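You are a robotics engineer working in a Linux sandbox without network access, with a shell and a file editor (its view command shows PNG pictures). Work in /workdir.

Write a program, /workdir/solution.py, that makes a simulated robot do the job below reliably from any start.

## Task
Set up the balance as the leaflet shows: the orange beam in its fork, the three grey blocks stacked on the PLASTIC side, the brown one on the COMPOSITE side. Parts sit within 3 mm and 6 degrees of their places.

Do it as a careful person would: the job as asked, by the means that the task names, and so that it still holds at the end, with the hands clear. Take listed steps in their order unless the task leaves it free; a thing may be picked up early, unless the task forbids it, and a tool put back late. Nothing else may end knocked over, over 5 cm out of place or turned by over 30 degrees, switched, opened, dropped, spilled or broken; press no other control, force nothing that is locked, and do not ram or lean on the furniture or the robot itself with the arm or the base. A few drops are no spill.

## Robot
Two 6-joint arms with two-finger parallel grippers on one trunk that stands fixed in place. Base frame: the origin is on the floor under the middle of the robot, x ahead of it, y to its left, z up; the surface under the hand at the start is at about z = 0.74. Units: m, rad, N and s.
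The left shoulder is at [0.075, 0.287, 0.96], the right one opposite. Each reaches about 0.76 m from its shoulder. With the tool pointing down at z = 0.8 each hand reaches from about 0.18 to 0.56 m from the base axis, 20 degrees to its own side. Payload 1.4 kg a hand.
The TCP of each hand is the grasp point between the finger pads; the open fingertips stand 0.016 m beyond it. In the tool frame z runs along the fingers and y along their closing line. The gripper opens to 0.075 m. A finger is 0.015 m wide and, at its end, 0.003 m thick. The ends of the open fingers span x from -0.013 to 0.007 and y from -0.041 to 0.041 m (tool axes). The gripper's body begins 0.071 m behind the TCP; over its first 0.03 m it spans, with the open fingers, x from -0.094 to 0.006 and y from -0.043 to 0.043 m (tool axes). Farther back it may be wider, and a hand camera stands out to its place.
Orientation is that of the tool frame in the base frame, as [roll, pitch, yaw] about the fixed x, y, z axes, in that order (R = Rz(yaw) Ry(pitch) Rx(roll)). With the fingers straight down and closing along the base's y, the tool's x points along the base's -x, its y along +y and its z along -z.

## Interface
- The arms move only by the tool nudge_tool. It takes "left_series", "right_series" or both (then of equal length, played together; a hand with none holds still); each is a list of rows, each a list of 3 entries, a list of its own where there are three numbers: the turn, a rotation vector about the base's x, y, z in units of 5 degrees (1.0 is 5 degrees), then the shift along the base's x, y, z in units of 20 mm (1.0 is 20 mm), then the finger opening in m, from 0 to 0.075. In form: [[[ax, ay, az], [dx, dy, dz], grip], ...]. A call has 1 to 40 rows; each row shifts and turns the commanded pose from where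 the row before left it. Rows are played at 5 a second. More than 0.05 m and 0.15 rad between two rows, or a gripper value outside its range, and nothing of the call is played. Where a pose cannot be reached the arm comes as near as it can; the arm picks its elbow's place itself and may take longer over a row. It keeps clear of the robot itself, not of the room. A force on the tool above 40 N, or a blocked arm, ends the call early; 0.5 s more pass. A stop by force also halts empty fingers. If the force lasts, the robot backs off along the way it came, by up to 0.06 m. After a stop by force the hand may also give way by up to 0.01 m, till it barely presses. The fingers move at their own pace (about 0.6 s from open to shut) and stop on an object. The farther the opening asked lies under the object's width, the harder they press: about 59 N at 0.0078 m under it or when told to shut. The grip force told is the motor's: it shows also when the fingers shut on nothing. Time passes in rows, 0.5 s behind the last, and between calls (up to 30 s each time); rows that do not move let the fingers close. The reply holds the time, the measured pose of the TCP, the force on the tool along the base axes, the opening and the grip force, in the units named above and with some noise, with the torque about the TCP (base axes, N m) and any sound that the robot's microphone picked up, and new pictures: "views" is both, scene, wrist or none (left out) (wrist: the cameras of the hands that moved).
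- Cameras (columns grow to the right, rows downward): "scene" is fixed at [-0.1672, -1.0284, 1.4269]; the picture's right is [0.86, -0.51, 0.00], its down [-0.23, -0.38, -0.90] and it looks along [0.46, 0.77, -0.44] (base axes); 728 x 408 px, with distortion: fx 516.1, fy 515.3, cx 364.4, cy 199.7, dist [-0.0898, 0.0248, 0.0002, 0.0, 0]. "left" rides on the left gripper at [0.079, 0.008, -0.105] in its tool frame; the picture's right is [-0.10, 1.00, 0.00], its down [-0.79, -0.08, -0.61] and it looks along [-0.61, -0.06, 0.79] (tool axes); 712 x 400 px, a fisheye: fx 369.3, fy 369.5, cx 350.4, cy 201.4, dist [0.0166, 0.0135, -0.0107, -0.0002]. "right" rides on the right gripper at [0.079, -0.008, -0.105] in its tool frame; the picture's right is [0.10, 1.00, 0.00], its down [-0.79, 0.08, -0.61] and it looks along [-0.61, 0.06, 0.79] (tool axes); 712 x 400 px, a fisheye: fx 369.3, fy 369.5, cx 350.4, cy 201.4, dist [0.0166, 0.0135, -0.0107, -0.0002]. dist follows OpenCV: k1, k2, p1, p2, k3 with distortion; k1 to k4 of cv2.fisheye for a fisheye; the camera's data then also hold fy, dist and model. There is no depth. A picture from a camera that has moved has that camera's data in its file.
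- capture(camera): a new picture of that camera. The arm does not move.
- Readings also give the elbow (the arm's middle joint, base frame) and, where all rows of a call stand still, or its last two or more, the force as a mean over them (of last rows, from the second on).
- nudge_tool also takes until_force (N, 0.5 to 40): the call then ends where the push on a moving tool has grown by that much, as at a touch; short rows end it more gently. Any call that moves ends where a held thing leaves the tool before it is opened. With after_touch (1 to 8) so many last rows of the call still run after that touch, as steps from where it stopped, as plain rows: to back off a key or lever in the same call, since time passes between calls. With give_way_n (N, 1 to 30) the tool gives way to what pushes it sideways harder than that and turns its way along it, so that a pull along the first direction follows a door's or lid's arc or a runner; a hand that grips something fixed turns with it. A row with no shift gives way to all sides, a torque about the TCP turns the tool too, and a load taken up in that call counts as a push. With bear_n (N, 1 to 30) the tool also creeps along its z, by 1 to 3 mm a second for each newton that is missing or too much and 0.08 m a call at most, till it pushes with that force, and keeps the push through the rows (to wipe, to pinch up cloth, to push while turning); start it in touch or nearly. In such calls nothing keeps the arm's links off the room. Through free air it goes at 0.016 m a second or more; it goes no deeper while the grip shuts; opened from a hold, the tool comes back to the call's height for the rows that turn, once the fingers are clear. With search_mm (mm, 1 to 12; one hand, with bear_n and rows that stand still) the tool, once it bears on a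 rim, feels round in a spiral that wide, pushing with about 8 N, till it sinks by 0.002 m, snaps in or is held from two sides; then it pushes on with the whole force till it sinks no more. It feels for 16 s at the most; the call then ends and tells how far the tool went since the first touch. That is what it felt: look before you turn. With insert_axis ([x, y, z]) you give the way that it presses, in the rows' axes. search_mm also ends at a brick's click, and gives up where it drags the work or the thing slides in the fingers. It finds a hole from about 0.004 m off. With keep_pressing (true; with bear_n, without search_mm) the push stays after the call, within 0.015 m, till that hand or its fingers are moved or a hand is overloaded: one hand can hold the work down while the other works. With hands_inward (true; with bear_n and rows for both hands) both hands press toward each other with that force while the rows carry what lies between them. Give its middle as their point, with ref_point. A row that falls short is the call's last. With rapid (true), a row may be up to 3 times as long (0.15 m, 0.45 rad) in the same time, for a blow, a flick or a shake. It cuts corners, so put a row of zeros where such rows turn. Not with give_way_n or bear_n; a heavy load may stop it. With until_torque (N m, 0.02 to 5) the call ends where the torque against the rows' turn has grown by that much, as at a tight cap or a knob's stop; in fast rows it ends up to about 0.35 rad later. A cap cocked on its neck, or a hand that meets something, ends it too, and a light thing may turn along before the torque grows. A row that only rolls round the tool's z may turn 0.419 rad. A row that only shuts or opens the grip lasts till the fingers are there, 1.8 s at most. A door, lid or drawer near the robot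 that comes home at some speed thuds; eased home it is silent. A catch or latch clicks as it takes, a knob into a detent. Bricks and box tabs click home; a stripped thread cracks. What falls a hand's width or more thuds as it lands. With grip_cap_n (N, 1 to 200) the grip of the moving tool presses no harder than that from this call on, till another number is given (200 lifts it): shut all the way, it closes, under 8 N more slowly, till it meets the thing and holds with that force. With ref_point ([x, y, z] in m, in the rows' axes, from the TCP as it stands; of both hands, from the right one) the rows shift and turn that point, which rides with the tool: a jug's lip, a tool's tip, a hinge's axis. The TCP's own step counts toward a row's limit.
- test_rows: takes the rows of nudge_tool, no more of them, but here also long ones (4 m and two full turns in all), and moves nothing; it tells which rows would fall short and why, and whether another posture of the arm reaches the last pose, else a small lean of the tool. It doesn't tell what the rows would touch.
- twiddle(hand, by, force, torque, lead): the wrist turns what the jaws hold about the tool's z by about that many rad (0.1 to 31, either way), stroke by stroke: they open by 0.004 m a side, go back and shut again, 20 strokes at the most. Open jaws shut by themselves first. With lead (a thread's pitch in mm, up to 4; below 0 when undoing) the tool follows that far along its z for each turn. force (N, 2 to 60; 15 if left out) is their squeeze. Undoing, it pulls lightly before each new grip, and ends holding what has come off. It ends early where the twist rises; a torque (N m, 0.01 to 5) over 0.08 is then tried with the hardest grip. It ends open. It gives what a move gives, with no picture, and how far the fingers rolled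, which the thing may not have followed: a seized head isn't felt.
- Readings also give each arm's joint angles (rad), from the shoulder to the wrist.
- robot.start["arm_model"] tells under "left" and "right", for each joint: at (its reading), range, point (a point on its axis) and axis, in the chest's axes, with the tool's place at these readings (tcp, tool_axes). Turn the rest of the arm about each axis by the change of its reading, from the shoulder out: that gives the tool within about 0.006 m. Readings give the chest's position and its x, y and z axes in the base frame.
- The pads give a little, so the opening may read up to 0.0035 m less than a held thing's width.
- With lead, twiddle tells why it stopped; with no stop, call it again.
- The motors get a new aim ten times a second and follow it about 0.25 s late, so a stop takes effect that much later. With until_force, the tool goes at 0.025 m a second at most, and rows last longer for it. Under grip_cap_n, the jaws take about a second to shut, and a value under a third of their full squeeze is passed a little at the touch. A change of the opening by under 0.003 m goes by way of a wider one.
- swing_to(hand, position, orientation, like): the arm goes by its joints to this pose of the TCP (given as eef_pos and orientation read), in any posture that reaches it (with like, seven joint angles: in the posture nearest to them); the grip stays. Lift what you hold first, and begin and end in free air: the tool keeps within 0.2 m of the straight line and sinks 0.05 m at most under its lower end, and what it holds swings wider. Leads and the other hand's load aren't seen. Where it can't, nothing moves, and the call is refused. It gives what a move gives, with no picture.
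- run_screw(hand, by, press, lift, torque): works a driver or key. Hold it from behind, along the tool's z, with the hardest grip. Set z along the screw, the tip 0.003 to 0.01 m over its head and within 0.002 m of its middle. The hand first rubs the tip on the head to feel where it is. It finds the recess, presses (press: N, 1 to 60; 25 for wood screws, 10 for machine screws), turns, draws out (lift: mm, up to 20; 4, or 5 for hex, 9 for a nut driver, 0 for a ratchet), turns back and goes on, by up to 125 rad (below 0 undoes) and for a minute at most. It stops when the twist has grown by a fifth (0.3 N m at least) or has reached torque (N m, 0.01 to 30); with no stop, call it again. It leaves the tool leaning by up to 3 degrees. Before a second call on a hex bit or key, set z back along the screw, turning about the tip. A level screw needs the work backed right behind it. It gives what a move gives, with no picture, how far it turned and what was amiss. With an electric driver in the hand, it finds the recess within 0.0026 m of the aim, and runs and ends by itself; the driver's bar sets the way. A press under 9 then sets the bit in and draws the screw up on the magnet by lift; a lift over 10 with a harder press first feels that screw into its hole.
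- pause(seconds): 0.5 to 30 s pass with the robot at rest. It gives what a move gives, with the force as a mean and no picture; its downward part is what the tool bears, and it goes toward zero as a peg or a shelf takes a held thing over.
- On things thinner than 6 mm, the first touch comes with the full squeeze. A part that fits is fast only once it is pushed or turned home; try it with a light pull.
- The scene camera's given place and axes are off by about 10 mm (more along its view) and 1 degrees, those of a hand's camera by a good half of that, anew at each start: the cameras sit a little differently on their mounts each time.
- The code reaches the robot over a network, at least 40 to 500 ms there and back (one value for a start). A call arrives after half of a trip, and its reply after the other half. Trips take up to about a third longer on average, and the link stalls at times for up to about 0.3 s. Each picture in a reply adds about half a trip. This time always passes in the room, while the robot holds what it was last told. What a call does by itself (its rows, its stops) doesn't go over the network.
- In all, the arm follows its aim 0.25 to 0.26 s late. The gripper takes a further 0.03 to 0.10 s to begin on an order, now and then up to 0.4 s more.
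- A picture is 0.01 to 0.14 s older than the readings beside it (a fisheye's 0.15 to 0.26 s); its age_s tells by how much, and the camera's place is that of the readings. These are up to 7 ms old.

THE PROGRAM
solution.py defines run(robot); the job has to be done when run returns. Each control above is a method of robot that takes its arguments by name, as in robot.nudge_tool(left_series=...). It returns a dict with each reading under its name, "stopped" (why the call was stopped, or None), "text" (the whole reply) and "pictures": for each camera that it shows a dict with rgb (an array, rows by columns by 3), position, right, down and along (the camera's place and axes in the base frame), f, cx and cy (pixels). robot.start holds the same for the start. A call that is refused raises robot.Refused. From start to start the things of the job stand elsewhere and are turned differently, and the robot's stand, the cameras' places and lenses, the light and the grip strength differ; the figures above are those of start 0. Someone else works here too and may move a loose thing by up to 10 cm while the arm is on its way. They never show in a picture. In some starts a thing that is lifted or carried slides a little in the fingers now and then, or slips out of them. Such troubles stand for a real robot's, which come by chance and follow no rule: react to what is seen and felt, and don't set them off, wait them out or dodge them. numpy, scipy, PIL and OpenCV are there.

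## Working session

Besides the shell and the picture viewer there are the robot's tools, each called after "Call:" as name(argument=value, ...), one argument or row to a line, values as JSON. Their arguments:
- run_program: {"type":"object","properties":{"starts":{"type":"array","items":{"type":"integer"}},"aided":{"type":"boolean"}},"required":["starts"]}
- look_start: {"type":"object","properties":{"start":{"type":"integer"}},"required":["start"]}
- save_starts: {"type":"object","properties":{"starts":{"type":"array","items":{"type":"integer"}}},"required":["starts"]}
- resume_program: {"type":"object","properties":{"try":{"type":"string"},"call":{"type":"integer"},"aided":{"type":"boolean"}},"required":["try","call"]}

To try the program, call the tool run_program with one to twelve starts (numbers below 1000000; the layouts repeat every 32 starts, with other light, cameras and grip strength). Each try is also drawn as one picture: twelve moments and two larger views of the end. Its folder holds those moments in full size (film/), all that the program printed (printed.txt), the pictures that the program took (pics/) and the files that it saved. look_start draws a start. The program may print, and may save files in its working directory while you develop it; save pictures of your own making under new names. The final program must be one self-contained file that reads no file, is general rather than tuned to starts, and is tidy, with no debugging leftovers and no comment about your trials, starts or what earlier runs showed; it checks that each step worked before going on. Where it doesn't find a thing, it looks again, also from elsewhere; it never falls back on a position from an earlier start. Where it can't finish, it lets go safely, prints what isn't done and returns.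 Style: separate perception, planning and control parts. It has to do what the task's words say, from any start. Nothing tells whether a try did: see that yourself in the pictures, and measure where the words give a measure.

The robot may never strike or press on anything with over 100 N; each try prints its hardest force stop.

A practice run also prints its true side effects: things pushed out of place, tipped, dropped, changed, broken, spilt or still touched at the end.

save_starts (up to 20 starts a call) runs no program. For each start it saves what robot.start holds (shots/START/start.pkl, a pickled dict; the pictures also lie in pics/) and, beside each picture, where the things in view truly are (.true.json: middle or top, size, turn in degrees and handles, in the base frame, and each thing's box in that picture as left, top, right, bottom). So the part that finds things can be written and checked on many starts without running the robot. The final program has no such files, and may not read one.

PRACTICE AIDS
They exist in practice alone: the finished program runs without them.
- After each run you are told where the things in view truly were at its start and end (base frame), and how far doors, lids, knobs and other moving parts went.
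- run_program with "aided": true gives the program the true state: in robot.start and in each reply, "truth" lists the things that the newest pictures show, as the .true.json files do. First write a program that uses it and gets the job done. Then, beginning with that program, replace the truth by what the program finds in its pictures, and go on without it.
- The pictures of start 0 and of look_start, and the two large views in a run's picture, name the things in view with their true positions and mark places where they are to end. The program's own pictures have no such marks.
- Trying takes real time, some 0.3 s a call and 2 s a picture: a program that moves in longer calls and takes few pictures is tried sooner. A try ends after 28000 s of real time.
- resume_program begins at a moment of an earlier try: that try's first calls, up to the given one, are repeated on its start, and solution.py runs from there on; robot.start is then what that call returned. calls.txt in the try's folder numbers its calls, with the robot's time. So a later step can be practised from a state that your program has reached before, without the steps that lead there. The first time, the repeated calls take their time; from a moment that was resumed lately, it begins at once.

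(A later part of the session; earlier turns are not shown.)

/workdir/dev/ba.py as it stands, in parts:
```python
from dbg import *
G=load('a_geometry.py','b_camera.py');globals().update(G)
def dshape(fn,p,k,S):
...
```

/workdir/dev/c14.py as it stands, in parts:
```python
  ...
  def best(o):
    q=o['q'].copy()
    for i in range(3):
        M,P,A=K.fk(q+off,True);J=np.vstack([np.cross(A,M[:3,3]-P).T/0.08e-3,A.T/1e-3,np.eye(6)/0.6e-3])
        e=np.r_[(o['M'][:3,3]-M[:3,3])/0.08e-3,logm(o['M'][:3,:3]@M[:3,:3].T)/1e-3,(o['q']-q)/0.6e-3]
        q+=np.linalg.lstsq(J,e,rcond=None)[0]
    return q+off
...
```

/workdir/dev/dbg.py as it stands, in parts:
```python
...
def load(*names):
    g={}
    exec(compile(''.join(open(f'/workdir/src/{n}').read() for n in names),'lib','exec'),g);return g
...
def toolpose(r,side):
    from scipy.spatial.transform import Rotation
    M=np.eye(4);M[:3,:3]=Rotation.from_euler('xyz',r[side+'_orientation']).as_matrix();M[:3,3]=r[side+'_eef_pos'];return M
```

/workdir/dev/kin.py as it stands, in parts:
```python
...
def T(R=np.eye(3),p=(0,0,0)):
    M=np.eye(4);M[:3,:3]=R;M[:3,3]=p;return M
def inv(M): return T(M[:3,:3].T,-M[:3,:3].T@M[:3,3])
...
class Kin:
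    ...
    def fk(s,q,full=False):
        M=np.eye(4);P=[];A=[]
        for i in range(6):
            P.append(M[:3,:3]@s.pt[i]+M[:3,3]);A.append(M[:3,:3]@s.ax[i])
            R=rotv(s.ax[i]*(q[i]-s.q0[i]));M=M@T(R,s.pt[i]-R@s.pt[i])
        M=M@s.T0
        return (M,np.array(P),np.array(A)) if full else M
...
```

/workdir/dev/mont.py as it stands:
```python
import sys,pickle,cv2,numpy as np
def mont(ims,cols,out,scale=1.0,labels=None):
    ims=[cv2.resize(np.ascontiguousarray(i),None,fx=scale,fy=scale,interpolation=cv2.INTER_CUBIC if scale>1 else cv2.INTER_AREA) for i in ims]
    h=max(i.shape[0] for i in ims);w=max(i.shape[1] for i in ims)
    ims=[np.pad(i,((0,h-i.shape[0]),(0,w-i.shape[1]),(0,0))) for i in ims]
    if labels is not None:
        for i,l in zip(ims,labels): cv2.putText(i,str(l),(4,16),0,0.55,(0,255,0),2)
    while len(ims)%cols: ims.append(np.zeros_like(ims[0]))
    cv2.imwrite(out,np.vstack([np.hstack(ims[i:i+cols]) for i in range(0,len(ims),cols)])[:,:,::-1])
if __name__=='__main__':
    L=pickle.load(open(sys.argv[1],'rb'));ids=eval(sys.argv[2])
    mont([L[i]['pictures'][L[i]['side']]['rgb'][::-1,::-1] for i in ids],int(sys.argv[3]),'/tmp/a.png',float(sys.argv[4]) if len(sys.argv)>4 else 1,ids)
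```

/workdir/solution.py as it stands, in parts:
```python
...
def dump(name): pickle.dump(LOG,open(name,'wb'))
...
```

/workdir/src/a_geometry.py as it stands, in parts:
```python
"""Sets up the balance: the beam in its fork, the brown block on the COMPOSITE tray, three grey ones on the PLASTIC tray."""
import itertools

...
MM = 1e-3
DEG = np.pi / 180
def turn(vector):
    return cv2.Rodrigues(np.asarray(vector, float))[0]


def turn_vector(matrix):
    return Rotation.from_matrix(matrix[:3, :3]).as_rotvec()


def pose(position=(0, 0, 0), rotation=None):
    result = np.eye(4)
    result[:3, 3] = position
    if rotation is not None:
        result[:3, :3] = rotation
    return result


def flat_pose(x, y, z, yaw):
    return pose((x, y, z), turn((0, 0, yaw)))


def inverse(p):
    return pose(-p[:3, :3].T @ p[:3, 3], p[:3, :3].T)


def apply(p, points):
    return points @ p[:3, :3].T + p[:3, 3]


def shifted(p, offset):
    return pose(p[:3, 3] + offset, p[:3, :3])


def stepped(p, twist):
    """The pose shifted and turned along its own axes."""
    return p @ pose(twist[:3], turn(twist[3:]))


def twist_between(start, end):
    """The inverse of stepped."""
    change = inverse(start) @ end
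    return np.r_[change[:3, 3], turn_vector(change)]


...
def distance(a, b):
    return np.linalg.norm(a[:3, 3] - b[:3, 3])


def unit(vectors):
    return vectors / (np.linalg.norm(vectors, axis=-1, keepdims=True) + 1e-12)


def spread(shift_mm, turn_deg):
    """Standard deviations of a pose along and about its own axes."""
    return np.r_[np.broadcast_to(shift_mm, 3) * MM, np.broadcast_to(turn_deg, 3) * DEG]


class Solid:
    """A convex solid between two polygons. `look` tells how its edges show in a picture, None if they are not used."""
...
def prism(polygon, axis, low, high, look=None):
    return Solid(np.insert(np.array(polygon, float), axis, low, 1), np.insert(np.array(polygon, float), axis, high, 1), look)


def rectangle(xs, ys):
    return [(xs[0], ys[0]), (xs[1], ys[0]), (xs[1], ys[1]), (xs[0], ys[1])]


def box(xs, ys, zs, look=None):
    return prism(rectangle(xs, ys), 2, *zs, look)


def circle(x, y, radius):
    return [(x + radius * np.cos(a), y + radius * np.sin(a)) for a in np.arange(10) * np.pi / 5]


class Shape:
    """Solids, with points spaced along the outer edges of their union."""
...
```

Call:
run_program(
  starts=[0,1,2,3,4,5,6,7,8,9,10,11],
  aided=true,
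)

```text
start 0: the program ran to its end; ended at 100 s after 113 calls; force stops 0; side effects: none; picture: runs/010_start0/film.png
truly, at the start (base frame, m): orange beam middle [0.529, 0.431, 0.781], turned -164.0 degrees; plastic block middle [0.392, 0.015, 0.75], turned 25.0 degrees; plastic block middle [0.405, -0.225, 0.75], turned -157.0 degrees; plastic block middle [0.386, 0.178, 0.75], turned -74.0 degrees; composite block middle [0.431, -0.35, 0.75], turned 138.0 degrees; balance leaflet middle [0.646, -0.245, 0.873], turned -90.0 degrees; balance stand middle [0.527, 0.14, 0.796], turned -90.0 degrees
truly, at the end (base frame, m): orange beam middle [0.529, 0.431, 0.781], turned -164.0 degrees; plastic block middle [0.392, 0.015, 0.75], turned 25.0 degrees; plastic block middle [0.405, -0.225, 0.75], turned -157.0 degrees; plastic block middle [0.386, 0.178, 0.75], turned -74.0 degrees; composite block middle [0.431, -0.35, 0.75], turned 138.0 degrees; balance stand middle [0.527, 0.14, 0.796], turned -90.0 degrees; balance leaflet middle [0.646, -0.245, 0.873], turned -90.0 degrees
left t 2.0 err mm [ 0.7 -1.7 -2. ] deg [-0.2  0.6 -0.1] F [2.4, -1.4, 0.5] w 0.0751 None
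A [0.5 0.2 0.9] rms by call xyz [[1.3, 0.5, 0.8, 1.0, 0.5, 1.1, 0.5, 1.1, 1.0, 0.8, 1.0], [1.0, 0.5, 0.6, 0.5, 0.4, 0.6, 0.4, 0.2, 0.4, 0.4, 0.3], [6.5, 0.9, 2.0, 1.8, 1.4, 1.4, 1.0, 1.0, 0.5, 1.3, 1.4]]
late rms [0.95, 0.39, 1.15, 0.08, 0.2, 0.1] descent mean [[-0.5, 0.3, 0.9], [-0.3, -0.1, 2.9]] std [[1.0, 0.3, 1.1], [0.8, 0.2, 1.1]]

start 1: the program ran to its end; ended at 122 s after 113 calls; force stops 0; side effects: none; picture: runs/010_start1/film.png
truly, at the start (base frame, m): orange beam middle [0.681, 0.388, 0.781], turned -50.0 degrees; plastic block middle [0.493, -0.167, 0.75], turned 158.0 degrees; plastic block middle [0.557, -0.442, 0.75], turned -75.0 degrees; plastic block middle [0.489, -0.059, 0.75], turned 70.0 degrees; composite block middle [0.497, -0.286, 0.75], turned -127.0 degrees; balance stand middle [0.627, 0.04, 0.796], turned -90.0 degrees; balance leaflet middle [0.736, -0.348, 0.873], turned -89.0 degrees
truly, at the end (base frame, m): orange beam middle [0.681, 0.388, 0.781], turned -50.0 degrees; plastic block middle [0.493, -0.167, 0.75], turned 158.0 degrees; plastic block middle [0.557, -0.442, 0.75], turned -75.0 degrees; plastic block middle [0.489, -0.059, 0.75], turned 70.0 degrees; composite block middle [0.497, -0.286, 0.75], turned -127.0 degrees; balance stand middle [0.627, 0.04, 0.796], turned -90.0 degrees; balance leaflet middle [0.736, -0.348, 0.873], turned -89.0 degrees
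left t 2.1 err mm [ 1.9  2.8 -1.4] deg [0.1 0.3 0.3] F [2.7, -1.1, 1.8] w 0.0748 None
B [0.5 0.2 0.9] rms by call xyz [[1.5, 0.6, 0.8, 0.9, 1.2, 1.1, 0.9, 0.7, 0.8, 0.7, 0.6], [1.3, 0.6, 0.4, 0.3, 0.5, 0.6, 0.4, 0.4, 0.6, 0.6, 0.5], [6.5, 2.4, 1.5, 1.7, 2.0, 2.0, 1.6, 1.2, 1.2, 0.7, 0.8]]
late rms [0.8, 0.53, 1.33, 0.12, 0.26, 0.15] descent mean [[-1.5, 0.2, 0.4], [-0.7, 0.2, 2.1]] std [[1.2, 0.8, 1.2], [0.8, 0.7, 1.5]]

start 2: the program ran to its end; ended at 106 s after 113 calls; force stops 0; side effects: none; picture: runs/010_start2/film.png
truly, at the start (base frame, m): orange beam middle [0.641, 0.389, 0.781], turned 127.0 degrees; plastic block middle [0.439, -0.108, 0.75], turned 102.0 degrees; plastic block middle [0.495, -0.351, 0.75], turned 34.0 degrees; plastic block middle [0.44, 0.038, 0.75], turned -117.0 degrees; composite block middle [0.45, -0.211, 0.75], turned -88.0 degrees; balance stand middle [0.577, -0.01, 0.796], turned -90.0 degrees
truly, at the end (base frame, m): orange beam middle [0.641, 0.389, 0.781], turned 127.0 degrees; plastic block middle [0.439, -0.108, 0.75], turned 102.0 degrees; plastic block middle [0.495, -0.351, 0.75], turned 34.0 degrees; plastic block middle [0.44, 0.038, 0.75], turned -117.0 degrees; composite block middle [0.45, -0.211, 0.75], turned -88.0 degrees; balance stand middle [0.577, -0.01, 0.796], turned -90.0 degrees
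left t 2.0 err mm [-0.2 -2.2 -3. ] deg [-0.2  0.5 -0.1] F [5.5, -2.2, 1.9] w 0.0747 None
C [0.5 0.2 0.9] rms by call xyz [[1.5, 1.5, 1.3, 1.5, 0.5, 0.6, 0.7, 0.7, 0.5, 0.5, 0.8], [1.4, 0.9, 0.6, 0.5, 0.5, 0.5, 0.7, 0.7, 0.6, 0.4, 0.4], [5.7, 3.7, 1.5, 1.7, 0.7, 0.9, 1.1, 0.9, 0.6, 0.7, 0.7]]
late rms [0.64, 0.57, 0.86, 0.07, 0.2, 0.08] descent mean [[-0.8, 0.2, 0.2], [-1.6, 0.6, 0.6]] std [[0.7, 0.3, 0.5], [1.7, 0.5, 1.6]]

start 3: the program ran to its end; ended at 169 s after 113 calls; force stops 0; side effects: none; picture: runs/010_start3/film.png
truly, at the start (base frame, m): orange beam middle [0.475, 0.303, 0.781], turned -47.0 degrees; plastic block middle [0.426, -0.354, 0.75], turned 169.0 degrees; plastic block middle [0.327, -0.203, 0.75], turned 133.0 degrees; plastic block middle [0.314, 0.025, 0.75], turned -107.0 degrees; composite block middle [0.373, -0.553, 0.75], turned 81.0 degrees; balance stand middle [0.477, -0.06, 0.796], turned -90.0 degrees; balance leaflet middle [0.596, -0.445, 0.873], turned -90.0 degrees
truly, at the end (base frame, m): orange beam middle [0.475, 0.303, 0.781], turned -47.0 degrees; plastic block middle [0.426, -0.354, 0.75], turned 169.0 degrees; plastic block middle [0.327, -0.203, 0.75], turned 133.0 degrees; plastic block middle [0.314, 0.025, 0.75], turned -107.0 degrees; composite block middle [0.373, -0.553, 0.75], turned 81.0 degrees; balance stand middle [0.477, -0.06, 0.796], turned -90.0 degrees; balance leaflet middle [0.596, -0.445, 0.873], turned -90.0 degrees
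left t 2.0 err mm [1.1 0.9 3. ] deg [-0.1 -0.  -0. ] F [4.3, -2.5, 3.0] w 0.0752 None
D [0.5 0.2 0.9] rms by call xyz [[1.6, 0.6, 0.7, 0.8, 0.9, 0.9, 0.5, 0.5, 0.4, 0.5, 0.7], [0.9, 0.2, 0.4, 0.3, 0.5, 0.5, 0.3, 0.4, 0.2, 0.2, 0.5], [6.1, 0.8, 1.6, 2.1, 1.8, 1.1, 0.8, 0.6, 0.4, 0.5, 0.5]]
late rms [0.61, 0.37, 0.68, 0.16, 0.19, 0.14] descent mean [[-0.8, 0.2, 0.7], [-0.2, -0.0, 2.6]] std [[0.5, 0.5, 0.7], [0.6, 0.4, 0.9]]

start 4: the program ran to its end; ended at 166 s after 113 calls; force stops 0; side effects: none; picture: runs/010_start4/film.png
truly, at the start (base frame, m): orange beam middle [0.528, 0.308, 0.781], turned -129.0 degrees; plastic block middle [0.405, -0.239, 0.75], turned -25.0 degrees; plastic block middle [0.391, -0.462, 0.75], turned -80.0 degrees; plastic block middle [0.373, -0.008, 0.75], turned -148.0 degrees; composite block middle [0.429, -0.34, 0.75], turned 90.0 degrees; balance stand middle [0.527, -0.06, 0.796], turned -90.0 degrees; balance leaflet middle [0.646, -0.445, 0.873], turned -90.0 degrees
truly, at the end (base frame, m): orange beam middle [0.528, 0.308, 0.781], turned -129.0 degrees; plastic block middle [0.405, -0.239, 0.75], turned -25.0 degrees; plastic block middle [0.391, -0.462, 0.75], turned -80.0 degrees; plastic block middle [0.373, -0.008, 0.75], turned -148.0 degrees; composite block middle [0.429, -0.34, 0.75], turned 90.0 degrees; balance stand middle [0.527, -0.06, 0.796], turned -90.0 degrees; balance leaflet middle [0.646, -0.445, 0.873], turned -90.0 degrees
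left t 2.0 err mm [-0.4 -0.4 -0.1] deg [0.3 0.4 0.4] F [5.8, -4.3, 1.2] w 0.075 None
E [0.5 0.2 0.9] rms by call xyz [[1.7, 0.9, 2.0, 1.8, 1.3, 0.8, 1.1, 1.2, 1.2, 1.3, 1.2], [1.4, 0.3, 0.4, 0.6, 0.5, 0.7, 0.7, 0.8, 0.6, 0.6, 0.6], [6.4, 1.8, 2.7, 2.0, 1.1, 1.4, 1.4, 1.5, 1.7, 1.4, 1.2]]
late rms [1.15, 0.69, 1.45, 0.11, 0.31, 0.12] descent mean [[-1.3, 0.5, -0.3], [-1.3, 0.3, 0.9]] std [[0.4, 0.5, 0.4], [0.9, 0.6, 0.8]]

start 5: the program ran to its end; ended at 163 s after 113 calls; force stops 0; side effects: none; picture: runs/010_start5/film.png
truly, at the start (base frame, m): orange beam middle [0.543, 0.328, 0.781], turned 179.0 degrees; plastic block middle [0.33, -0.175, 0.75], turned 2.0 degrees; plastic block middle [0.386, -0.512, 0.75], turned 162.0 degrees; plastic block middle [0.32, -0.06, 0.75], turned -178.0 degrees; composite block middle [0.427, -0.301, 0.75], turned 14.0 degrees; balance stand middle [0.477, -0.06, 0.796], turned -90.0 degrees; balance leaflet middle [0.596, -0.445, 0.873], turned -90.0 degrees
truly, at the end (base frame, m): orange beam middle [0.543, 0.328, 0.781], turned 179.0 degrees; plastic block middle [0.33, -0.175, 0.75], turned 2.0 degrees; plastic block middle [0.386, -0.512, 0.75], turned 162.0 degrees; plastic block middle [0.32, -0.06, 0.75], turned -178.0 degrees; composite block middle [0.427, -0.301, 0.75], turned 14.0 degrees; balance stand middle [0.477, -0.06, 0.796], turned -90.0 degrees; balance leaflet middle [0.596, -0.445, 0.873], turned -90.0 degrees
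left t 2.1 err mm [ 0.8  1.  -3.5] deg [0.3 0.4 0.5] F [2.7, -1.3, 0.6] w 0.0749 None
F [0.5 0.2 0.9] rms by call xyz [[1.6, 0.6, 0.5, 0.6, 1.0, 1.3, 0.9, 0.8, 0.6, 0.7, 0.7], [0.7, 0.4, 0.2, 0.3, 0.4, 0.6, 0.6, 0.5, 0.3, 0.5, 0.3], [6.3, 1.0, 1.3, 1.5, 2.0, 1.9, 1.4, 1.1, 0.8, 1.1, 1.0]]
late rms [0.86, 0.49, 1.26, 0.15, 0.22, 0.12] descent mean [[-0.9, 0.2, 0.4], [-1.6, 0.5, 1.4]] std [[0.8, 0.2, 0.8], [0.7, 0.3, 0.8]]

start 6: the program ran to its end; ended at 107 s after 113 calls; force stops 0; side effects: none; picture: runs/010_start6/film.png
truly, at the start (base frame, m): orange beam middle [0.605, 0.388, 0.781], turned 143.0 degrees; plastic block middle [0.497, -0.133, 0.75], turned 23.0 degrees; plastic block middle [0.539, -0.429, 0.75], turned 28.0 degrees; plastic block middle [0.478, 0.134, 0.75], turned 169.0 degrees; composite block middle [0.483, -0.011, 0.75], turned 157.0 degrees; vice jaw middle [0.232, -0.73, 0.95], slid to -0.0 (shut 0.0, open 0.08); vice screw bar middle [0.158, -0.73, 0.926], turned to -0.0 degrees (shut 0.0, open 200.0)
truly, at the end (base frame, m): orange beam middle [0.605, 0.388, 0.781], turned 143.0 degrees; plastic block middle [0.497, -0.133, 0.75], turned 23.0 degrees; plastic block middle [0.539, -0.429, 0.75], turned 28.0 degrees; plastic block middle [0.478, 0.134, 0.75], turned 169.0 degrees; composite block middle [0.483, -0.011, 0.75], turned 157.0 degrees; balance stand middle [0.627, 0.04, 0.796], turned -90.0 degrees; vice jaw middle [0.232, -0.73, 0.95], slid to -0.0 (shut 0.0, open 0.08); vice screw bar middle [0.158, -0.73, 0.926], turned to -0.0 degrees (shut 0.0, open 200.0)
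truly, parts that move: vice jaw slides from 0 (shut) to 80 (open) mm: -0 at the start, -0 to -0 on the way, -0 at the end; vice screw bar turns from 0 (shut) to 200 (open) degrees: -0 at the start, -0 to -0 on the way, -0 at the end
left t 2.4 err mm [-1.1 -0.7  2.7] deg [-0.3 -0.2 -0.4] F [0.3, 0.0, 1.5] w 0.0748 None
A [0.6 0.2 0.9] rms by call xyz [[0.8, 0.7, 0.9, 1.3, 0.9, 1.0, 1.2, 1.0, 1.2, 0.8, 1.1], [1.8, 0.8, 0.7, 0.9, 0.5, 0.3, 0.4, 0.6, 0.5, 0.4, 0.4], [7.4, 1.5, 3.1, 2.2, 1.4, 1.1, 2.2, 1.8, 2.1, 1.9, 2.6]]
late rms [1.06, 0.46, 2.0, 0.07, 0.25, 0.07] descent mean [[-0.0, 0.1, 1.2], [-0.5, -0.2, 1.6]] std [[0.4, 0.5, 1.2], [0.4, 0.4, 0.9]]

start 7: the program ran to its end; ended at 114 s after 113 calls; force stops 0; side effects: none; picture: runs/010_start7/film.png
truly, at the start (base frame, m): orange beam middle [0.41, 0.374, 0.781], turned -75.0 degrees; plastic block middle [0.418, -0.447, 0.75], turned 92.0 degrees; plastic block middle [0.417, -0.25, 0.75], turned -23.0 degrees; plastic block middle [0.317, 0.001, 0.75], turned -82.0 degrees; composite block middle [0.342, -0.132, 0.75], turned 94.0 degrees; balance stand middle [0.477, 0.04, 0.796], turned -90.0 degrees; balance leaflet middle [0.596, -0.345, 0.873], turned -90.0 degrees
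truly, at the end (base frame, m): orange beam middle [0.41, 0.374, 0.781], turned -75.0 degrees; plastic block middle [0.418, -0.447, 0.75], turned 92.0 degrees; plastic block middle [0.417, -0.25, 0.75], turned -23.0 degrees; plastic block middle [0.317, 0.001, 0.75], turned -82.0 degrees; composite block middle [0.342, -0.132, 0.75], turned 94.0 degrees; balance stand middle [0.477, 0.04, 0.796], turned -90.0 degrees; balance leaflet middle [0.596, -0.345, 0.873], turned -90.0 degrees
left t 1.9 err mm [-1.7 -1.9 -2.2] deg [-0.2  0.9 -0.3] F [4.9, -2.7, 1.2] w 0.075 None
B [0.6 0.2 0.9] rms by call xyz [[0.9, 0.3, 0.4, 0.4, 0.5, 0.4, 0.4, 0.4, 0.6, 0.6, 0.7], [1.8, 1.0, 0.4, 0.4, 0.5, 0.9, 0.5, 0.5, 0.4, 0.3, 0.5], [8.0, 2.4, 1.0, 1.1, 1.4, 1.6, 1.2, 0.9, 0.8, 1.0, 1.3]]
late rms [0.55, 0.55, 1.17, 0.12, 0.12, 0.11] descent mean [[-0.2, -0.0, 0.8], [-0.1, 0.4, 2.7]] std [[0.5, 0.2, 0.7], [0.7, 0.6, 1.1]]

start 8: the program ran to its end; ended at 102 s after 113 calls; force stops 0; side effects: none; picture: runs/010_start8/film.png
truly, at the start (base frame, m): orange beam middle [0.34, 0.248, 0.781], turned 88.0 degrees; plastic block middle [0.332, -0.147, 0.75], turned -33.0 degrees; plastic block middle [0.371, -0.388, 0.75], turned -16.0 degrees; plastic block middle [0.332, 0.024, 0.75], turned -40.0 degrees; composite block middle [0.369, -0.274, 0.75], turned -46.0 degrees; balance stand middle [0.477, 0.04, 0.796], turned -90.0 degrees; balance leaflet middle [0.596, -0.345, 0.873], turned -90.0 degrees
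truly, at the end (base frame, m): orange beam middle [0.34, 0.248, 0.781], turned 88.0 degrees; plastic block middle [0.332, -0.147, 0.75], turned -33.0 degrees; plastic block middle [0.371, -0.388, 0.75], turned -16.0 degrees; plastic block middle [0.332, 0.024, 0.75], turned -40.0 degrees; composite block middle [0.369, -0.274, 0.75], turned -46.0 degrees; balance stand middle [0.477, 0.04, 0.796], turned -90.0 degrees; balance leaflet middle [0.596, -0.345, 0.873], turned -90.0 degrees
left t 2.0 err mm [ 3.7 -4.  -1.2] deg [0.  0.8 0.2] F [2.7, -1.9, 0.5] w 0.0751 None
C [0.6 0.2 0.9] rms by call xyz [[1.5, 1.1, 1.4, 0.6, 1.1, 1.3, 1.3, 0.8, 1.0, 1.1, 1.4], [1.2, 0.8, 0.5, 0.8, 0.7, 0.7, 0.9, 0.7, 1.1, 0.7, 0.5], [7.1, 2.1, 1.6, 1.6, 1.2, 1.6, 1.3, 1.5, 1.7, 1.6, 2.0]]
late rms [1.18, 0.78, 1.62, 0.09, 0.28, 0.09] descent mean [[-0.6, 0.4, 0.4], [-0.3, 0.1, 1.6]] std [[1.2, 0.8, 1.8], [0.8, 0.7, 1.6]]

start 9: the program ran to its end; ended at 168 s after 113 calls; force stops 0; side effects: none; picture: runs/010_start9/film.png
truly, at the start (base frame, m): orange beam middle [0.465, 0.462, 0.781], turned 117.0 degrees; plastic block middle [0.383, -0.057, 0.75], turned 80.0 degrees; plastic block middle [0.36, -0.264, 0.75], turned -166.0 degrees; plastic block middle [0.396, 0.037, 0.75], turned -59.0 degrees; composite block middle [0.468, -0.261, 0.75], turned 130.0 degrees; balance stand middle [0.527, 0.09, 0.796], turned -90.0 degrees; balance leaflet middle [0.646, -0.295, 0.873], turned -90.0 degrees
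truly, at the end (base frame, m): orange beam middle [0.465, 0.462, 0.781], turned 117.0 degrees; plastic block middle [0.383, -0.057, 0.75], turned 80.0 degrees; plastic block middle [0.36, -0.264, 0.75], turned -166.0 degrees; plastic block middle [0.396, 0.037, 0.75], turned -59.0 degrees; composite block middle [0.468, -0.261, 0.75], turned 130.0 degrees; balance stand middle [0.527, 0.09, 0.796], turned -90.0 degrees; balance leaflet middle [0.646, -0.295, 0.873], turned -90.0 degrees
left t 2.0 err mm [-0.2 -3.8 -1.5] deg [-0.3  0.7  0. ] F [1.3, -2.4, 0.6] w 0.0748 None
D [0.6 0.2 0.9] rms by call xyz [[1.1, 0.8, 0.5, 0.5, 0.5, 0.7, 0.3, 0.7, 1.1, 0.8, 0.7], [2.2, 0.7, 0.6, 0.4, 0.5, 0.4, 0.5, 0.6, 0.4, 0.6, 0.3], [7.2, 1.5, 1.2, 1.8, 1.1, 0.7, 1.2, 2.2, 2.9, 1.9, 1.4]]
late rms [0.78, 0.47, 1.86, 0.09, 0.28, 0.1] descent mean [[-0.3, 0.2, 0.8], [-0.5, 0.3, 1.9]] std [[0.5, 0.6, 1.1], [0.5, 0.7, 0.9]]

start 10: the program ran to its end; ended at 178 s after 113 calls; force stops 0; side effects: none; picture: runs/010_start10/film.png
truly, at the start (base frame, m): orange beam middle [0.543, 0.472, 0.781], turned -66.0 degrees; plastic block middle [0.501, -0.165, 0.75], turned 126.0 degrees; plastic block middle [0.53, -0.275, 0.75], turned -131.0 degrees; plastic block middle [0.492, 0.134, 0.75], turned 80.0 degrees; composite block middle [0.499, 0.013, 0.75], turned -64.0 degrees; balance stand middle [0.627, 0.09, 0.796], turned -90.0 degrees
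truly, at the end (base frame, m): orange beam middle [0.543, 0.472, 0.781], turned -66.0 degrees; plastic block middle [0.501, -0.165, 0.75], turned 126.0 degrees; plastic block middle [0.53, -0.275, 0.75], turned -131.0 degrees; plastic block middle [0.492, 0.134, 0.75], turned 80.0 degrees; composite block middle [0.499, 0.013, 0.75], turned -64.0 degrees; balance stand middle [0.627, 0.09, 0.796], turned -90.0 degrees
left t 2.1 err mm [-1.2 -3.5 -1.3] deg [-0.3  0.7 -0.3] F [2.0, -2.1, 0.5] w 0.0749 None
E [0.6 0.2 0.9] rms by call xyz [[1.9, 0.7, 1.6, 0.8, 1.5, 1.2, 1.2, 1.0, 1.5, 1.2, 0.8], [2.2, 0.8, 0.5, 0.6, 0.7, 0.4, 0.4, 0.5, 0.8, 0.6, 0.6], [8.1, 2.0, 2.7, 1.7, 1.6, 2.9, 1.8, 2.1, 2.9, 1.9, 1.7]]
late rms [1.15, 0.56, 2.28, 0.09, 0.3, 0.08] descent mean [[-0.4, -0.3, 0.7], [-0.6, 0.5, 1.6]] std [[0.7, 0.7, 1.1], [0.6, 0.3, 1.0]]

start 11: the program ran to its end; ended at 177 s after 113 calls; force stops 0; side effects: none; picture: runs/010_start11/film.png
truly, at the start (base frame, m): orange beam middle [0.556, 0.371, 0.781], turned -147.0 degrees; plastic block middle [0.388, -0.099, 0.75], turned -96.0 degrees; plastic block middle [0.482, -0.38, 0.75], turned -29.0 degrees; plastic block middle [0.41, 0.167, 0.75], turned 173.0 degrees; composite block middle [0.414, -0.253, 0.75], turned 112.0 degrees; balance stand middle [0.527, 0.04, 0.796], turned -90.0 degrees; balance leaflet middle [0.646, -0.345, 0.873], turned -90.0 degrees
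truly, at the end (base frame, m): orange beam middle [0.556, 0.371, 0.781], turned -147.0 degrees; plastic block middle [0.388, -0.099, 0.75], turned -96.0 degrees; plastic block middle [0.482, -0.38, 0.75], turned -29.0 degrees; plastic block middle [0.41, 0.167, 0.75], turned 173.0 degrees; composite block middle [0.414, -0.253, 0.75], turned 112.0 degrees; balance stand middle [0.527, 0.04, 0.796], turned -90.0 degrees; balance leaflet middle [0.646, -0.345, 0.873], turned -90.0 degrees
left t 2.1 err mm [-0.3 -3.6 -1.8] deg [-0.4  0.9 -0.2] F [2.8, -1.7, -0.3] w 0.0749 None
F [0.6 0.2 0.9] rms by call xyz [[2.2, 0.9, 1.2, 0.6, 0.6, 1.4, 0.7, 0.4, 0.3, 0.8, 1.3], [1.9, 0.6, 0.4, 0.3, 0.4, 0.3, 0.4, 0.2, 0.2, 0.2, 0.4], [9.0, 1.6, 2.2, 1.8, 1.6, 2.0, 1.9, 1.1, 1.0, 2.1, 2.3]]
late rms [0.91, 0.3, 1.82, 0.1, 0.28, 0.07] descent mean [[-0.0, -0.0, 1.3], [-0.6, 0.1, 1.6]] std [[1.0, 0.4, 1.4], [0.6, 0.3, 0.9]]
```

```bash
cd /workdir/dev; rm -f c2_*.pkl; cat c9.py; cat ex1.py; python - <<'E'
import pickle
d=pickle.load(open('c9.pkl','rb'));print(type(d),[type(x) for x in d]);print([ (list(x.keys()) if isinstance(x,dict) else len(x)) for x in d])
E
df -h /workdir | tail -1; du -sh /workdir/runs
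```

```text
from ba import *
L=pickle.load(open('../runs/004_start7/ex1.pkl','rb'))
E={s:mount([L[i]['pictures'][s]],s,L[i]) for s,i in(('left',1),('right',26))}
occ={s:[Body(fingers(FING),inverse(E[s]),carried=True,margin=1.5*MM)] for s in E}
import fit0
ims=[];OUT={}
for isb,fn,p,fixed in[(True,beam,BEAM,['tx1','pz']),(False,stand,STAND,['X'])]:
    p_,vs,ids=pickle.load(open(f'c2_{isb}.pkl','rb'));views=[]
    for V,i in zip(vs,ids):
        side=L[i]['side'];v=View(L[i]['pictures'][side]);cam=Body(None,inverse(V[1]@pose((0,0,0 if isb else -0.008))),spread(10,3));B=Body(fn(p),np.eye(4))
        fit(v,cam,[B]+occ[side],(10,6,4,3));views.append([v,inverse(cam.pose),occ[side]])
    p=ba(fn,p,fixed,views,(4,4,3,3,3,2,2,2,2))
    OUT[isb]=(p,[(i,V[1]) for i,V in zip(ids,views)])
    for k in([5] if isb else [15]):
        V=views[ids.index(k)];B=Body(fn(p),V[1],carried=True);ims.append(overlay(G,V[0],np.eye(4),[B]+V[2],2.3,B))
pickle.dump((OUT,E),open('c9.pkl','wb'))
from c5 import rect
for k,s in((8,1),(5,-1),(7,1)):
    M=dict(OUT[True][1])[k];ims.append(rect(fit0.Cam(L[k]['pictures']['left']),M,[0,0,OUT[True][0]['th']],np.array([0,1,0]),np.array([s,0,0]),(-55,55),(95,160),8,5,0.8))
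mont(ims[:2],2,'/tmp/a.png');mont(ims[2:4],2,'/tmp/b.png')
def run(robot):
    L,R=Arm(robot,'left'),Arm(robot,'right')
    r=R.go(tool([0.3,-0.35,1.0]));print(r['text'])
    for i in range(3): R.go()
    # beam at 0.41,0.374
    for p,y,t in [([0.30,0.37,1.0],0,0),([0.36,0.37,0.93],0,0),([0.40,0.37,0.88],0,-15),([0.36,0.37,0.87],0,15),([0.33,0.37,0.84],0,35),([0.36,0.46,0.86],0,10),([0.36,0.28,0.86],0,10),
                  ([0.36,0.30,0.88],45,10),([0.43,0.27,0.88],90,0),([0.41,0.38,0.88],90,0),([0.40,0.46,0.88],-75,0),([0.35,0.44,0.88],-40,10),([0.35,0.25,0.95],0,0),
                  ([0.40,0.04,0.95],0,0),([0.47,0.04,0.92],0,-10),([0.45,0.04,0.89],0,10),([0.43,0.04,0.87],0,35),([0.45,0.08,0.89],-45,10),([0.477,0.09,0.89],-85,10),([0.43,0.16,0.83],0,10),([0.3,0.3,1.0],0,0)]:
        G=tool(p,y,t);q,e=L.K.ik(G);print(p,y,t,'ik',round(e,4))
        L.go(G,views='wrist',still=3)
    for p,y,t in [([0.42,-0.35,0.98],0,25),([0.46,-0.27,0.97],0,25),([0.46,-0.43,0.97],0,25),([0.45,-0.27,0.87],0,25),([0.45,-0.43,0.87],0,25),([0.35,-0.2,0.95],0,0),([0.477,-0.01,0.89],85,10),([0.45,0.0,0.89],45,10),([0.35,-0.2,0.95],0,0)]:
        G=tool(p,y,t);q,e=R.K.ik(G);print(p,y,t,'ik',round(e,4))
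        R.go(G,views='wrist',still=3)
    dump('ex1.pkl')
<class 'tuple'> [<class 'dict'>, <class 'dict'>]
[[True, False], ['left', 'right']]
/dev/vda        252G  1.8G   80G   3% /
244M	/workdir/runs
```

```bash
cd /workdir/dev; cat > c15.py <<'E'
from ba import *
import kin
np.set_printoptions(precision=1,suppress=True,linewidth=200)
L=pickle.load(open('../runs/004_start7/ex1.pkl','rb'));OUT,E=pickle.load(open('c9.pkl','rb'));st=pickle.load(open('../shots/7/start.pkl','rb'))
K=kin.Kin(st,'left')
def feats(r,flex,tool):
    q=np.array(r['left_joint angles'])[kin.IDX];M,P,A=K.fk(q,True);R=M[:3,:3]
    J=np.vstack([R.T@np.cross(A,M[:3,3]-P).T,R.T@A.T])
    com=[(P[1]+P[2])/2,(P[2]+P[3])/2,P[4],apply(M,np.array([-.04,0,-.1]))];m=[1.3,1,0.4,0.7]
    ld=np.array([sum(mm*np.cross(c-P[j],[0,0,-9.8])@A[j] for k,(c,mm) in enumerate(zip(com,m)) if k>=min(j-1,3)) for j in range(6)])
    F=[J*2*DEG]
    if flex: F.append(J*ld*np.array([0,.003,.003,.01,.01,.01]))
    if flex>1: F.append(J*np.tanh(ld/0.05)*np.array([0,0,0,1,1,1])*0.01)
    if tool: F.append(np.diag(spread(3,1.5)))
    return np.hstack(F)
for flex,tool in[(0,0),(1,0),(0,1),(1,1),(2,1)]:
    A=[];b=[];tags=[]
    for isb,W in[(True,flat_pose(0.410,0.374,0.74,-75*DEG)),(False,flat_pose(0.477,0.04,0.7434,-90*DEG))]:
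        for i,M in OUT[isb][1]:
            if L[i]['side']!='left': continue
            rd=toolpose(L[i],'left');f=lambda W:twist_between(rd,W@inverse(M)@inverse(E['left']))
            if isb and np.linalg.norm(f(W)[3:])>1: W=W@flat_pose(0,0,0,np.pi)
            r=f(W);D=np.array([(f(stepped(W,np.eye(6)[k]*1e-5))-r)/1e-5 for k in(0,1,5)]).T*np.array([.001,.001,.01])
            A.append(np.c_[feats(L[i],flex,tool),-D*isb,-D*(not isb)]);b.append(r);tags.append(i)
    A=np.array(A);b=np.array(b);w=1/spread(1,0.25);Aw=(A*w[:,None]).reshape(-1,A.shape[2])
    th=np.linalg.solve(Aw.T@Aw+np.eye(A.shape[2]),Aw.T@(b*w).ravel());res=(b-A@th)/spread(1,1)
    print(flex,tool,'raw',np.sqrt(((b/spread(1,1))**2).mean(0)),'res',np.sqrt((res**2).mean(0)).round(2).tolist(),'\n',th)
print(np.c_[tags,res])
E
python c15.py
```

```text
0 0 raw [2.5 3.5 1.6 1.  1.  2.3] res [1.27, 1.13, 1.18, 0.4, 0.46, 0.17] 
 [ 0.   0.1 -0.1  0.5  0.2 -1.2 -3.1 -2.8 -0.7  1.1 -1.9  0.2]
1 0 raw [2.5 3.5 1.6 1.  1.  2.3] res [1.19, 1.1, 1.18, 0.39, 0.44, 0.15] 
 [ 0.   0.2 -0.1  0.5  0.2 -1.2  0.  -0.1 -0.2  1.  -1.2 -0.  -3.  -2.3 -0.7  1.2 -1.7  0.2]
0 1 raw [2.5 3.5 1.6 1.  1.  2.3] res [0.96, 1.19, 1.21, 0.25, 0.26, 0.15] 
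 [ 0.1  0.4 -0.1  0.7  0.3 -0.9 -0.4  0.4 -0.6  0.1 -0.5  0.5 -3.1 -2.5 -0.9  1.1 -2.  -0.1]
1 1 raw [2.5 3.5 1.6 1.  1.  2.3] res [0.96, 1.18, 1.11, 0.25, 0.23, 0.14] 
 [ 0.1  0.6 -0.4  0.7  0.3 -0.9  0.  -0.3  0.1  0.9  0.2 -0.  -0.4  0.4 -0.3  0.1 -0.5  0.5 -3.  -1.8 -0.9  1.2 -1.6 -0.1]
2 1 raw [2.5 3.5 1.6 1.  1.  2.3] res [0.92, 1.22, 1.1, 0.25, 0.21, 0.14] 
 [ 0.1  0.6 -0.3  0.7  0.3 -0.8  0.  -0.3  0.1  0.9 -0.3 -0.   0.   0.   0.   0.1  0.2 -0.1 -0.4  0.4 -0.2  0.1 -0.5  0.5 -3.  -1.8 -0.9  1.2 -1.7 -0.1]
[[ 0.   0.9  0.1 -0.1 -0.2 -0.3  0. ]
 [ 1.   1.1  2.1 -0.7  0.1  0.1 -0.1]
 [ 2.  -0.2  1.5 -1.   0.2  0.1 -0.1]
 [ 3.  -0.1 -0.8  0.1  0.2  0.2  0.1]
 [ 4.  -0.7 -0.6  0.8  0.1 -0.2  0. ]
 [ 5.  -0.9 -2.1 -0.1  0.5  0.1  0.1]
 [ 6.   0.4  1.3 -0.4  0.   0.2 -0.2]
 [ 7.   0.8 -1.7 -0.4  0.1  0.2  0. ]
 [ 8.   1.3 -1.9 -0.4  0.2  0.   0. ]
 [10.  -2.2 -0.3  3.9  0.1 -0.3 -0.1]
 [11.  -0.1 -0.   0.5  0.2  0.1  0.2]
 [12.   0.4  1.6 -0.7 -0.1  0.  -0.2]
 [12.  -0.4  0.5  0.   0.3 -0.3 -0.1]
 [13.  -1.9 -1.3 -1.2 -0.2 -0.  -0.2]
 [15.   0.4  0.6 -0.3 -0.3 -0.1 -0. ]
 [16.   0.   0.8  0.3 -0.1 -0.3  0.1]
 [17.   0.9 -0.5 -1.  -0.6 -0.   0.3]
 [18.   0.2  0.9  0.6 -0.4  0.5  0.2]]
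```

```bash
cd /workdir/src; git init -q .. 2>/dev/null; mv b_camera.py c_camera.py; cat > b_shapes.py <<'E'


# ======================================================================================================================
# The shapes of the parts and of a hand
# ======================================================================================================================

TABLE = 0.74                          # height of the table top
BLOCK_SIZE = np.array([90, 45, 20])
TRAY_ARM = 125                        # from the beam's middle to a tray's
TRAY_FLOOR, TRAY_RIM = 3.0, 9.7       # heights over the beam's underside
PIN_HEIGHT = 72.0                     # of the pin's axis over the beam's underside
SEAT_HEIGHT = 98.2                    # of the seated pin's axis over the table
FULL_TILT = 4.4 * DEG                 # of the beam when a tray rests on its bumper
FULL_OPENING = 75 * MM


def block_shape():
    return Shape([box(*np.outer(BLOCK_SIZE, (-0.5, 0.5)), "block")])


def beam_shape():
    """x runs along the beam and y along its pin; the origin is the middle of its underside."""
    solids = [box((-86.4, 86.4), (-4.7, 4.7), (61, 82.1), "orange"), prism(circle(0, PIN_HEIGHT, 4), 1, -21, 21)]
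    for end in (1, -1):
        solids += [box((end * 75, end * 86.4), (-4.6, 4.6), (2.8, 61), "orange"),
                   box((end * 74.7, end * 98.6), (-12, 12), (0, 2.8), "orange"),
                   box((end * 98.6, end * 151.5), (-48.9, 48.9), (0, TRAY_RIM), "orange")]
    return Shape(solids)


def stand_shape():
    """x runs from PLASTIC to COMPOSITE and the labels lie at -y; the origin is on the table under the fork."""
    solids = [box((-160, 160), (-54.5, 54.5), (3.4, 10.6), "dark")]
    for side in (1, -1):
        solids += [prism([(-26.1, 10.6), (26.1, 10.6), (14, 94.2), (-14, 94.2)], 1, side * 8.1, side * 16, "steel"),
                   prism(circle(side * 125.6, 0, 8.2), 2, 10.6, 16.5, "dark"),
                   box((side * 32.6, side * 96.1), (-51.1, -34.5), (10.6, 10.9), "label")]
        solids += [prism([(way * x, z) for x, z in ((4.75, 94.2), (14, 94.2), (13.8, 112), (9.7, 112), (4.75, 102.7))],
                         1, side * 8.1, side * 16, "steel") for way in (1, -1)]
    return Shape(solids)


def leaflet_shape():
    """A card that leans back toward +y; the origin is the middle of its lower edge."""
    return Shape([prism([(0, 0), (124, 265), (126, 264), (2, 0)], 0, -210, 210, "page")], 8 * MM)


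@functools.lru_cache(16)
def hand_shape(opening_mm):
    """The gripper in its tool frame, with the fingers so far apart."""
    sections = [(16, -3.5, 5.5, 0, 3), (-9.75, -28.6, 4.9, 0.7, 7.9), (-35, -55.1, 5.1, 3.3, 18.2), (-52, -65, 5.6, 0, 24.6)]
    solids = [box((-85, 6), (-43, 43), (-90, -69))]
    for side in (1, -1):
        rings = [[(x, side * (opening_mm / 2 + y), z) for x, y in rectangle((front, back), (inner, outer))]
                 for z, front, back, inner, outer in sections]
        solids += [Solid(lower, upper, "dark") for lower, upper in zip(rings, rings[1:])]
        solids.append(box((-94, 7), (side * opening_mm / 2, side * (opening_mm / 2 + 25)), (-69, -52)))
    return Shape(solids)


BLOCK, BEAM, STAND, LEAFLET = block_shape(), beam_shape(), stand_shape(), leaflet_shape()
E
sed -i 's/^import itertools$/import functools\nimport itertools/' a_geometry.py
cat > e_arm.py <<'E'


# ======================================================================================================================
# Kinematics: where the joints put the tool, and where it truly is
# ======================================================================================================================

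JOINTS = [0, 1, 3, 4, 5, 6]  # the entries of a reading that belong to real joints


class Arm:
    """The kinematics of one arm. Its methods take many postures or poses at once."""

    def __init__(self, start, side):
        model = start["arm_model"][side]
        chest = pose(start["chest position"], np.array(start["chest axes"]).T)
        self.rest, self.range = np.array(model["at"])[JOINTS], np.array(model["range"])[JOINTS]
        self.points = apply(chest, np.array(model["point"])[JOINTS])
        self.axes = unit(np.array(model["axis"])[JOINTS] @ chest[:3, :3].T)
        self.tool = chest @ pose(model["tcp"], Rotation.from_matrix(np.array(model["tool_axes"]).T).as_matrix())
        wrist = self.points[5] + self.axes[5] * (self.axes[5] @ (self.points[4] - self.points[5]))
        self.wrist = apply(inverse(self.tool), wrist)
        links = np.diff([*self.points[:4], wrist], axis=0)
        self.links = np.linalg.norm(np.cross(links, self.axes[1]), axis=1)
        self.links[0] = np.hypot(*links[0, :2])
        self.rest_angles = self._angles(self.tool[None])[0]
        nudged = self._angles(self.chain(self.rest + 0.01 * np.eye(6))[0])
        self.joints_per_angle = np.linalg.inv(np.round(wrapped(nudged - self.rest_angles) / 0.01))

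    def chain(self, joints):
        """The tool's poses, and the points and axes of the joints."""
        frames = np.tile(np.eye(4), (len(joints), 1, 1))
        points, axes = [], []
        for point, axis, angle in zip(self.points, self.axes, (joints - self.rest).T):
            points.append(frames[:, :3, :3] @ point + frames[:, :3, 3])
            axes.append(frames[:, :3, :3] @ axis)
            step = np.tile(np.eye(4), (len(joints), 1, 1))
            step[:, :3, :3] = Rotation.from_rotvec(np.outer(angle, axis)).as_matrix()
            step[:, :3, 3] = point - step[:, :3, :3] @ point
            frames = frames @ step
        return frames @ self.tool, np.stack(points, 1), np.stack(axes, 1)

    def _angles(self, tools):
        """The arm's heading, the angles of its three links in their plane, and the tool's swing and roll."""
        wrist = tools[:, :3, :3] @ self.wrist + tools[:, :3, 3] - (*self.points[0, :2], self.points[1, 2])
        outward = unit(wrist * (1, 1, 0))
        across = np.cross((0, 0, 1), outward)
        fingers = tools[:, :3, 2]
        last = np.angle((fingers * outward).sum(1) + 1j * fingers[:, 2])
        shoulder, upper, fore, short = self.links
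        span = (wrist * outward).sum(1) - shoulder + 1j * wrist[:, 2] - short * np.exp(1j * last)
        cosine = (upper ** 2 + np.abs(span) ** 2 - fore ** 2) / (2 * upper * np.abs(span))
        first = np.angle(span) + np.arccos(np.where(np.abs(cosine) < 1, cosine, np.nan))
        second = np.angle(span - upper * np.exp(1j * first))
        swing = np.arcsin(np.clip((fingers * across).sum(1), -1, 1))
        roll = np.arctan2((tools[:, :3, 0] * across).sum(1), (tools[:, :3, 1] * across).sum(1))
        return np.c_[np.arctan2(outward[:, 1], outward[:, 0]), first, second - first, last - second, swing, roll]

    def solve(self, tools):
        """The joints for the poses, and how far (rad) each posture is from a limit or a straight elbow (below 0: out)."""
        angles = self._angles(np.asarray(tools))
        joints = self.rest + wrapped(angles - self.rest_angles) @ self.joints_per_angle
        room = np.c_[joints - self.range[:, 0], self.range[:, 1] - joints, np.abs(angles[:, 2]) - 0.4].min(1)
        return joints, np.nan_to_num(room, nan=-1.0)

    def error_modes(self, joints):
        """Twists of the tool, of likely size, by which it may differ from its reading: joint offsets, sag, mounting."""
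        tool, points, axes = (item[0] for item in self.chain(joints[None]))
        jacobian = np.vstack([(np.cross(axes, tool[:3, 3] - points) @ tool[:3, :3]).T, (axes @ tool[:3, :3]).T])
        weights = ((1, points[1:3].mean(0), 13), (2, points[2:4].mean(0), 10), (3, points[4], 4),
                   (5, apply(tool, np.array([-0.04, 0, -0.1])), 7))
        load = sum((np.cross(centre - points, (0, 0, -newtons)) * axes).sum(1) * (np.arange(6) <= last_joint)
                   for last_joint, centre, newtons in weights)
        return np.hstack([jacobian * 2 * DEG, jacobian * load * (0, 0.003, 0.003, 0.01, 0.01, 0.01), np.diag(spread(3, 1.5))])
E
python - <<'E'
import re
s=open('a_geometry.py').read()
s=s.replace('''def spread(shift_mm''','''def wrapped(angles):
    return (angles + np.pi) % (2 * np.pi) - np.pi


def tool_pose(position, heading=0.0, lean=0.0):
    """The fingers point down, then lean toward the heading; the camera trails behind them."""
    return pose(position, turn((0, 0, heading)) @ turn((0, -lean, 0)) @ np.diag([-1.0, 1.0, -1.0]))


def spread(shift_mm''')
open('a_geometry.py','w').write(s)
E
cd ../dev; cat > t2.py <<'E'
from dbg import *
globals().update(load('a_geometry.py','b_shapes.py','e_arm.py'))
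import time
for s in (0,6,20):
  st=pickle.load(open(f'../shots/{s}/start.pkl','rb'))
  for side in('left','right'):
    A=Arm(st,side);rng=np.random.default_rng(0)
    Q=np.c_[rng.uniform(-1.2,1.2,2000),rng.uniform(-0.3,1.4,2000),rng.uniform(0.7,2.5,2000),rng.uniform(-1.4,1.4,2000),rng.uniform(0.3,2.8,2000),rng.uniform(-2,2,2000)]
    M=A.chain(Q)[0];t=time.time();J,room=A.solve(M);t=time.time()-t
    e=np.abs(J-Q).max(1);print(s,side,A.links.round(4),A.wrist.round(4),np.nanpercentile(e,[50,90,97]).round(4),(room<0).mean(),round(t,4))
print(A.joints_per_angle,len(hand_shape(75).points),len(BEAM.points),len(STAND.points))
E
python t2.py
```

```text
0 left [0.02   0.264  0.2522 0.0739] [-0.044   0.     -0.1663] [0.0001 0.0003 0.0004] 0.0005 0.0024
0 right [0.02   0.264  0.2523 0.074 ] [-0.044  -0.     -0.1663] [0.0002 0.0004 0.0006] 0.0005 0.0025
6 left [0.02   0.264  0.2522 0.074 ] [-4.400e-02 -1.000e-04 -1.663e-01] [0.0002 0.0005 0.0007] 0.0005 0.0023
6 right [0.02   0.264  0.2522 0.074 ] [-0.0441  0.     -0.1663] [0.0002 0.0005 0.0007] 0.0005 0.0025
20 left [0.0199 0.264  0.2522 0.074 ] [-4.400e-02 -1.000e-04 -1.663e-01] [0.0001 0.0002 0.0003] 0.0005 0.0025
20 right [0.02   0.264  0.2523 0.074 ] [-0.0441  0.     -0.1662] [0.0002 0.0003 0.0005] 0.001 0.0022
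[[ 1.  0.  0.  0.  0.  0.]
 [-0. -1. -0. -0. -0. -0.]
 [-0. -0. -1. -0. -0. -0.]
 [-0. -0. -0. -1. -0. -0.]
 [-0. -0. -0. -0. -1. -0.]
 [ 0.  0.  0.  0.  0.  1.]] 820 1236 1336
```

```bash
cd /workdir/dev; cat > ex8.py <<'E'

import pickle
class H:
    def __init__(s,robot,side):
        s.robot=robot;s.side=side;s.arm=Arm(robot.start,side);s.read(robot.start);s.aim=s.reading;s.opening=0.075
    def read(s,r):
        s.reading=pose(r[s.side+'_eef_pos'],Rotation.from_euler('xyz',r[s.side+'_orientation']).as_matrix());s.joints=np.array(r[s.side+'_joint angles'])[JOINTS]
    def go(s,*goals):
        rows=[]
        for G in goals:
            q0,q1=s.arm.solve([s.aim,G])[0];n=int(np.ceil(max(np.abs(q1-q0).max()/0.08,distance(s.aim,G)/0.025)))+2
            for P in list(s.arm.chain(q0+(q1-q0)*(0.5-0.5*np.cos(np.pi*np.arange(1,n)/n))[:,None])[0])+[G]:
                dp=P[:3,3]-s.aim[:3,3];dr=turn_vector(P@inverse(s.aim));k=int(max(np.linalg.norm(dp)/0.049,np.linalg.norm(dr)/0.149))+1
                rows+=[[list(dr/k/(5*DEG)),list(dp/k/0.02),s.opening]]*k;s.aim=P
        rows+=[[[0,0,0],[0,0,0],s.opening]]*2
        for i in range(0,len(rows),40):
            r=s.robot.nudge_tool(**{s.side+'_series':rows[i:i+40]},views='none');s.read(r)
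        if distance(s.aim,s.reading)>0.02: print('far',r['text'][:300])
    def look(s,tag):
        r=s.robot.capture(camera=s.side);LOG.append(dict(r,side=s.side,tag=tag,opening=s.opening));return r
LOG=[]
def run(robot):
    L,R=H(robot,'left'),H(robot,'right');things={}
    def note(r):
        for t in r['truth']['things'] if isinstance(r['truth'],dict) else r['truth']: things[(t['name'],tuple(t['centre']))]=t
    note(robot.start)
    park={L:tool_pose((0.30,0.40,1.02)),R:tool_pose((0.30,-0.38,1.02))}
    R.go(park[R]);L.go(park[L])
    for h,ys in((L,(0.45,0.25,0.05)),(R,(-0.42,-0.24,-0.06))):
        note(h.look('park'));h.opening=0.0
        for y in ys: h.go(tool_pose((0.36,y,1.02)));note(h.look('survey'))
        h.opening=0.075;h.go(park[h])
    S=[t for t in things.values() if 'stand' in t['name']][0]['centre']
    for h,sg in((L,1),(R,-1)):
        G=[('stand',tool_pose((S[0]-0.12,S[1]+sg*0.06,0.92),-sg*0.2,25*DEG)),('stand',tool_pose((S[0]-0.10,S[1]+sg*0.10,0.93),-sg*0.9,15*DEG))]
        for t in things.values():
            if 'block' in t['name'] or ('beam' in t['name'] and sg>0):
                c=np.array(t['centre']);a=(t['yaw']+90)*DEG;best=None
                for hd in(a,a+np.pi):
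                    u=np.array([np.cos(hd),np.sin(hd),0]);p=c-0.06*u;p[2]=0.86 if 'beam' in t['name'] else 0.83
                    if 'beam' in t['name']: p+=0.125*np.cross((0,0,1),u)
                    T=tool_pose(p,hd,25*DEG);room=h.arm.solve([T])[1][0]
                    if room>0.1 and u[0]>-0.2 and p[0]<S[0]-0.1+(1 if 'beam' in t['name'] else 0) and abs(p[1]-S[1]+0.05)<0.42 and (best is None or room>best[0]): best=room,T
                if best: G.append((t['name'],best[1]))
        for tag,T in G[:5]:
            up=shifted(T,(0,0,0.96-T[2,3]))
            if h.arm.solve([T,up])[1].min()<0.05: continue
            h.go(up,T);h.look(tag);h.go(up)
        h.go(park[h])
    pickle.dump((LOG,robot.start,list(things.values())),open('ex8.pkl','wb'))
E
cat ../src/a_geometry.py ../src/b_shapes.py ../src/e_arm.py ex8.py > ../solution.py; python - <<'E'
import pickle
L=pickle.load(open('../runs/004_start7/ex1.pkl','rb'));print(type(L[0]['truth']),str(L[0]['truth'])[:300])
E
```

```text
<class 'list'> [{'name': 'orange beam', 'centre': [0.41, 0.374, 0.781], 'size': [0.303, 0.098, 0.083], 'yaw': -75.0, 'tilt': 0, 'foot_top_z': [0.74, 0.823]}, {'name': 'plastic block', 'centre': [0.418, -0.447, 0.75], 'size': [0.045, 0.09, 0.02], 'yaw': 92.0, 'tilt': 0, 'foot_top_z': [0.74, 0.76]}, {'name': 'plasti
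```

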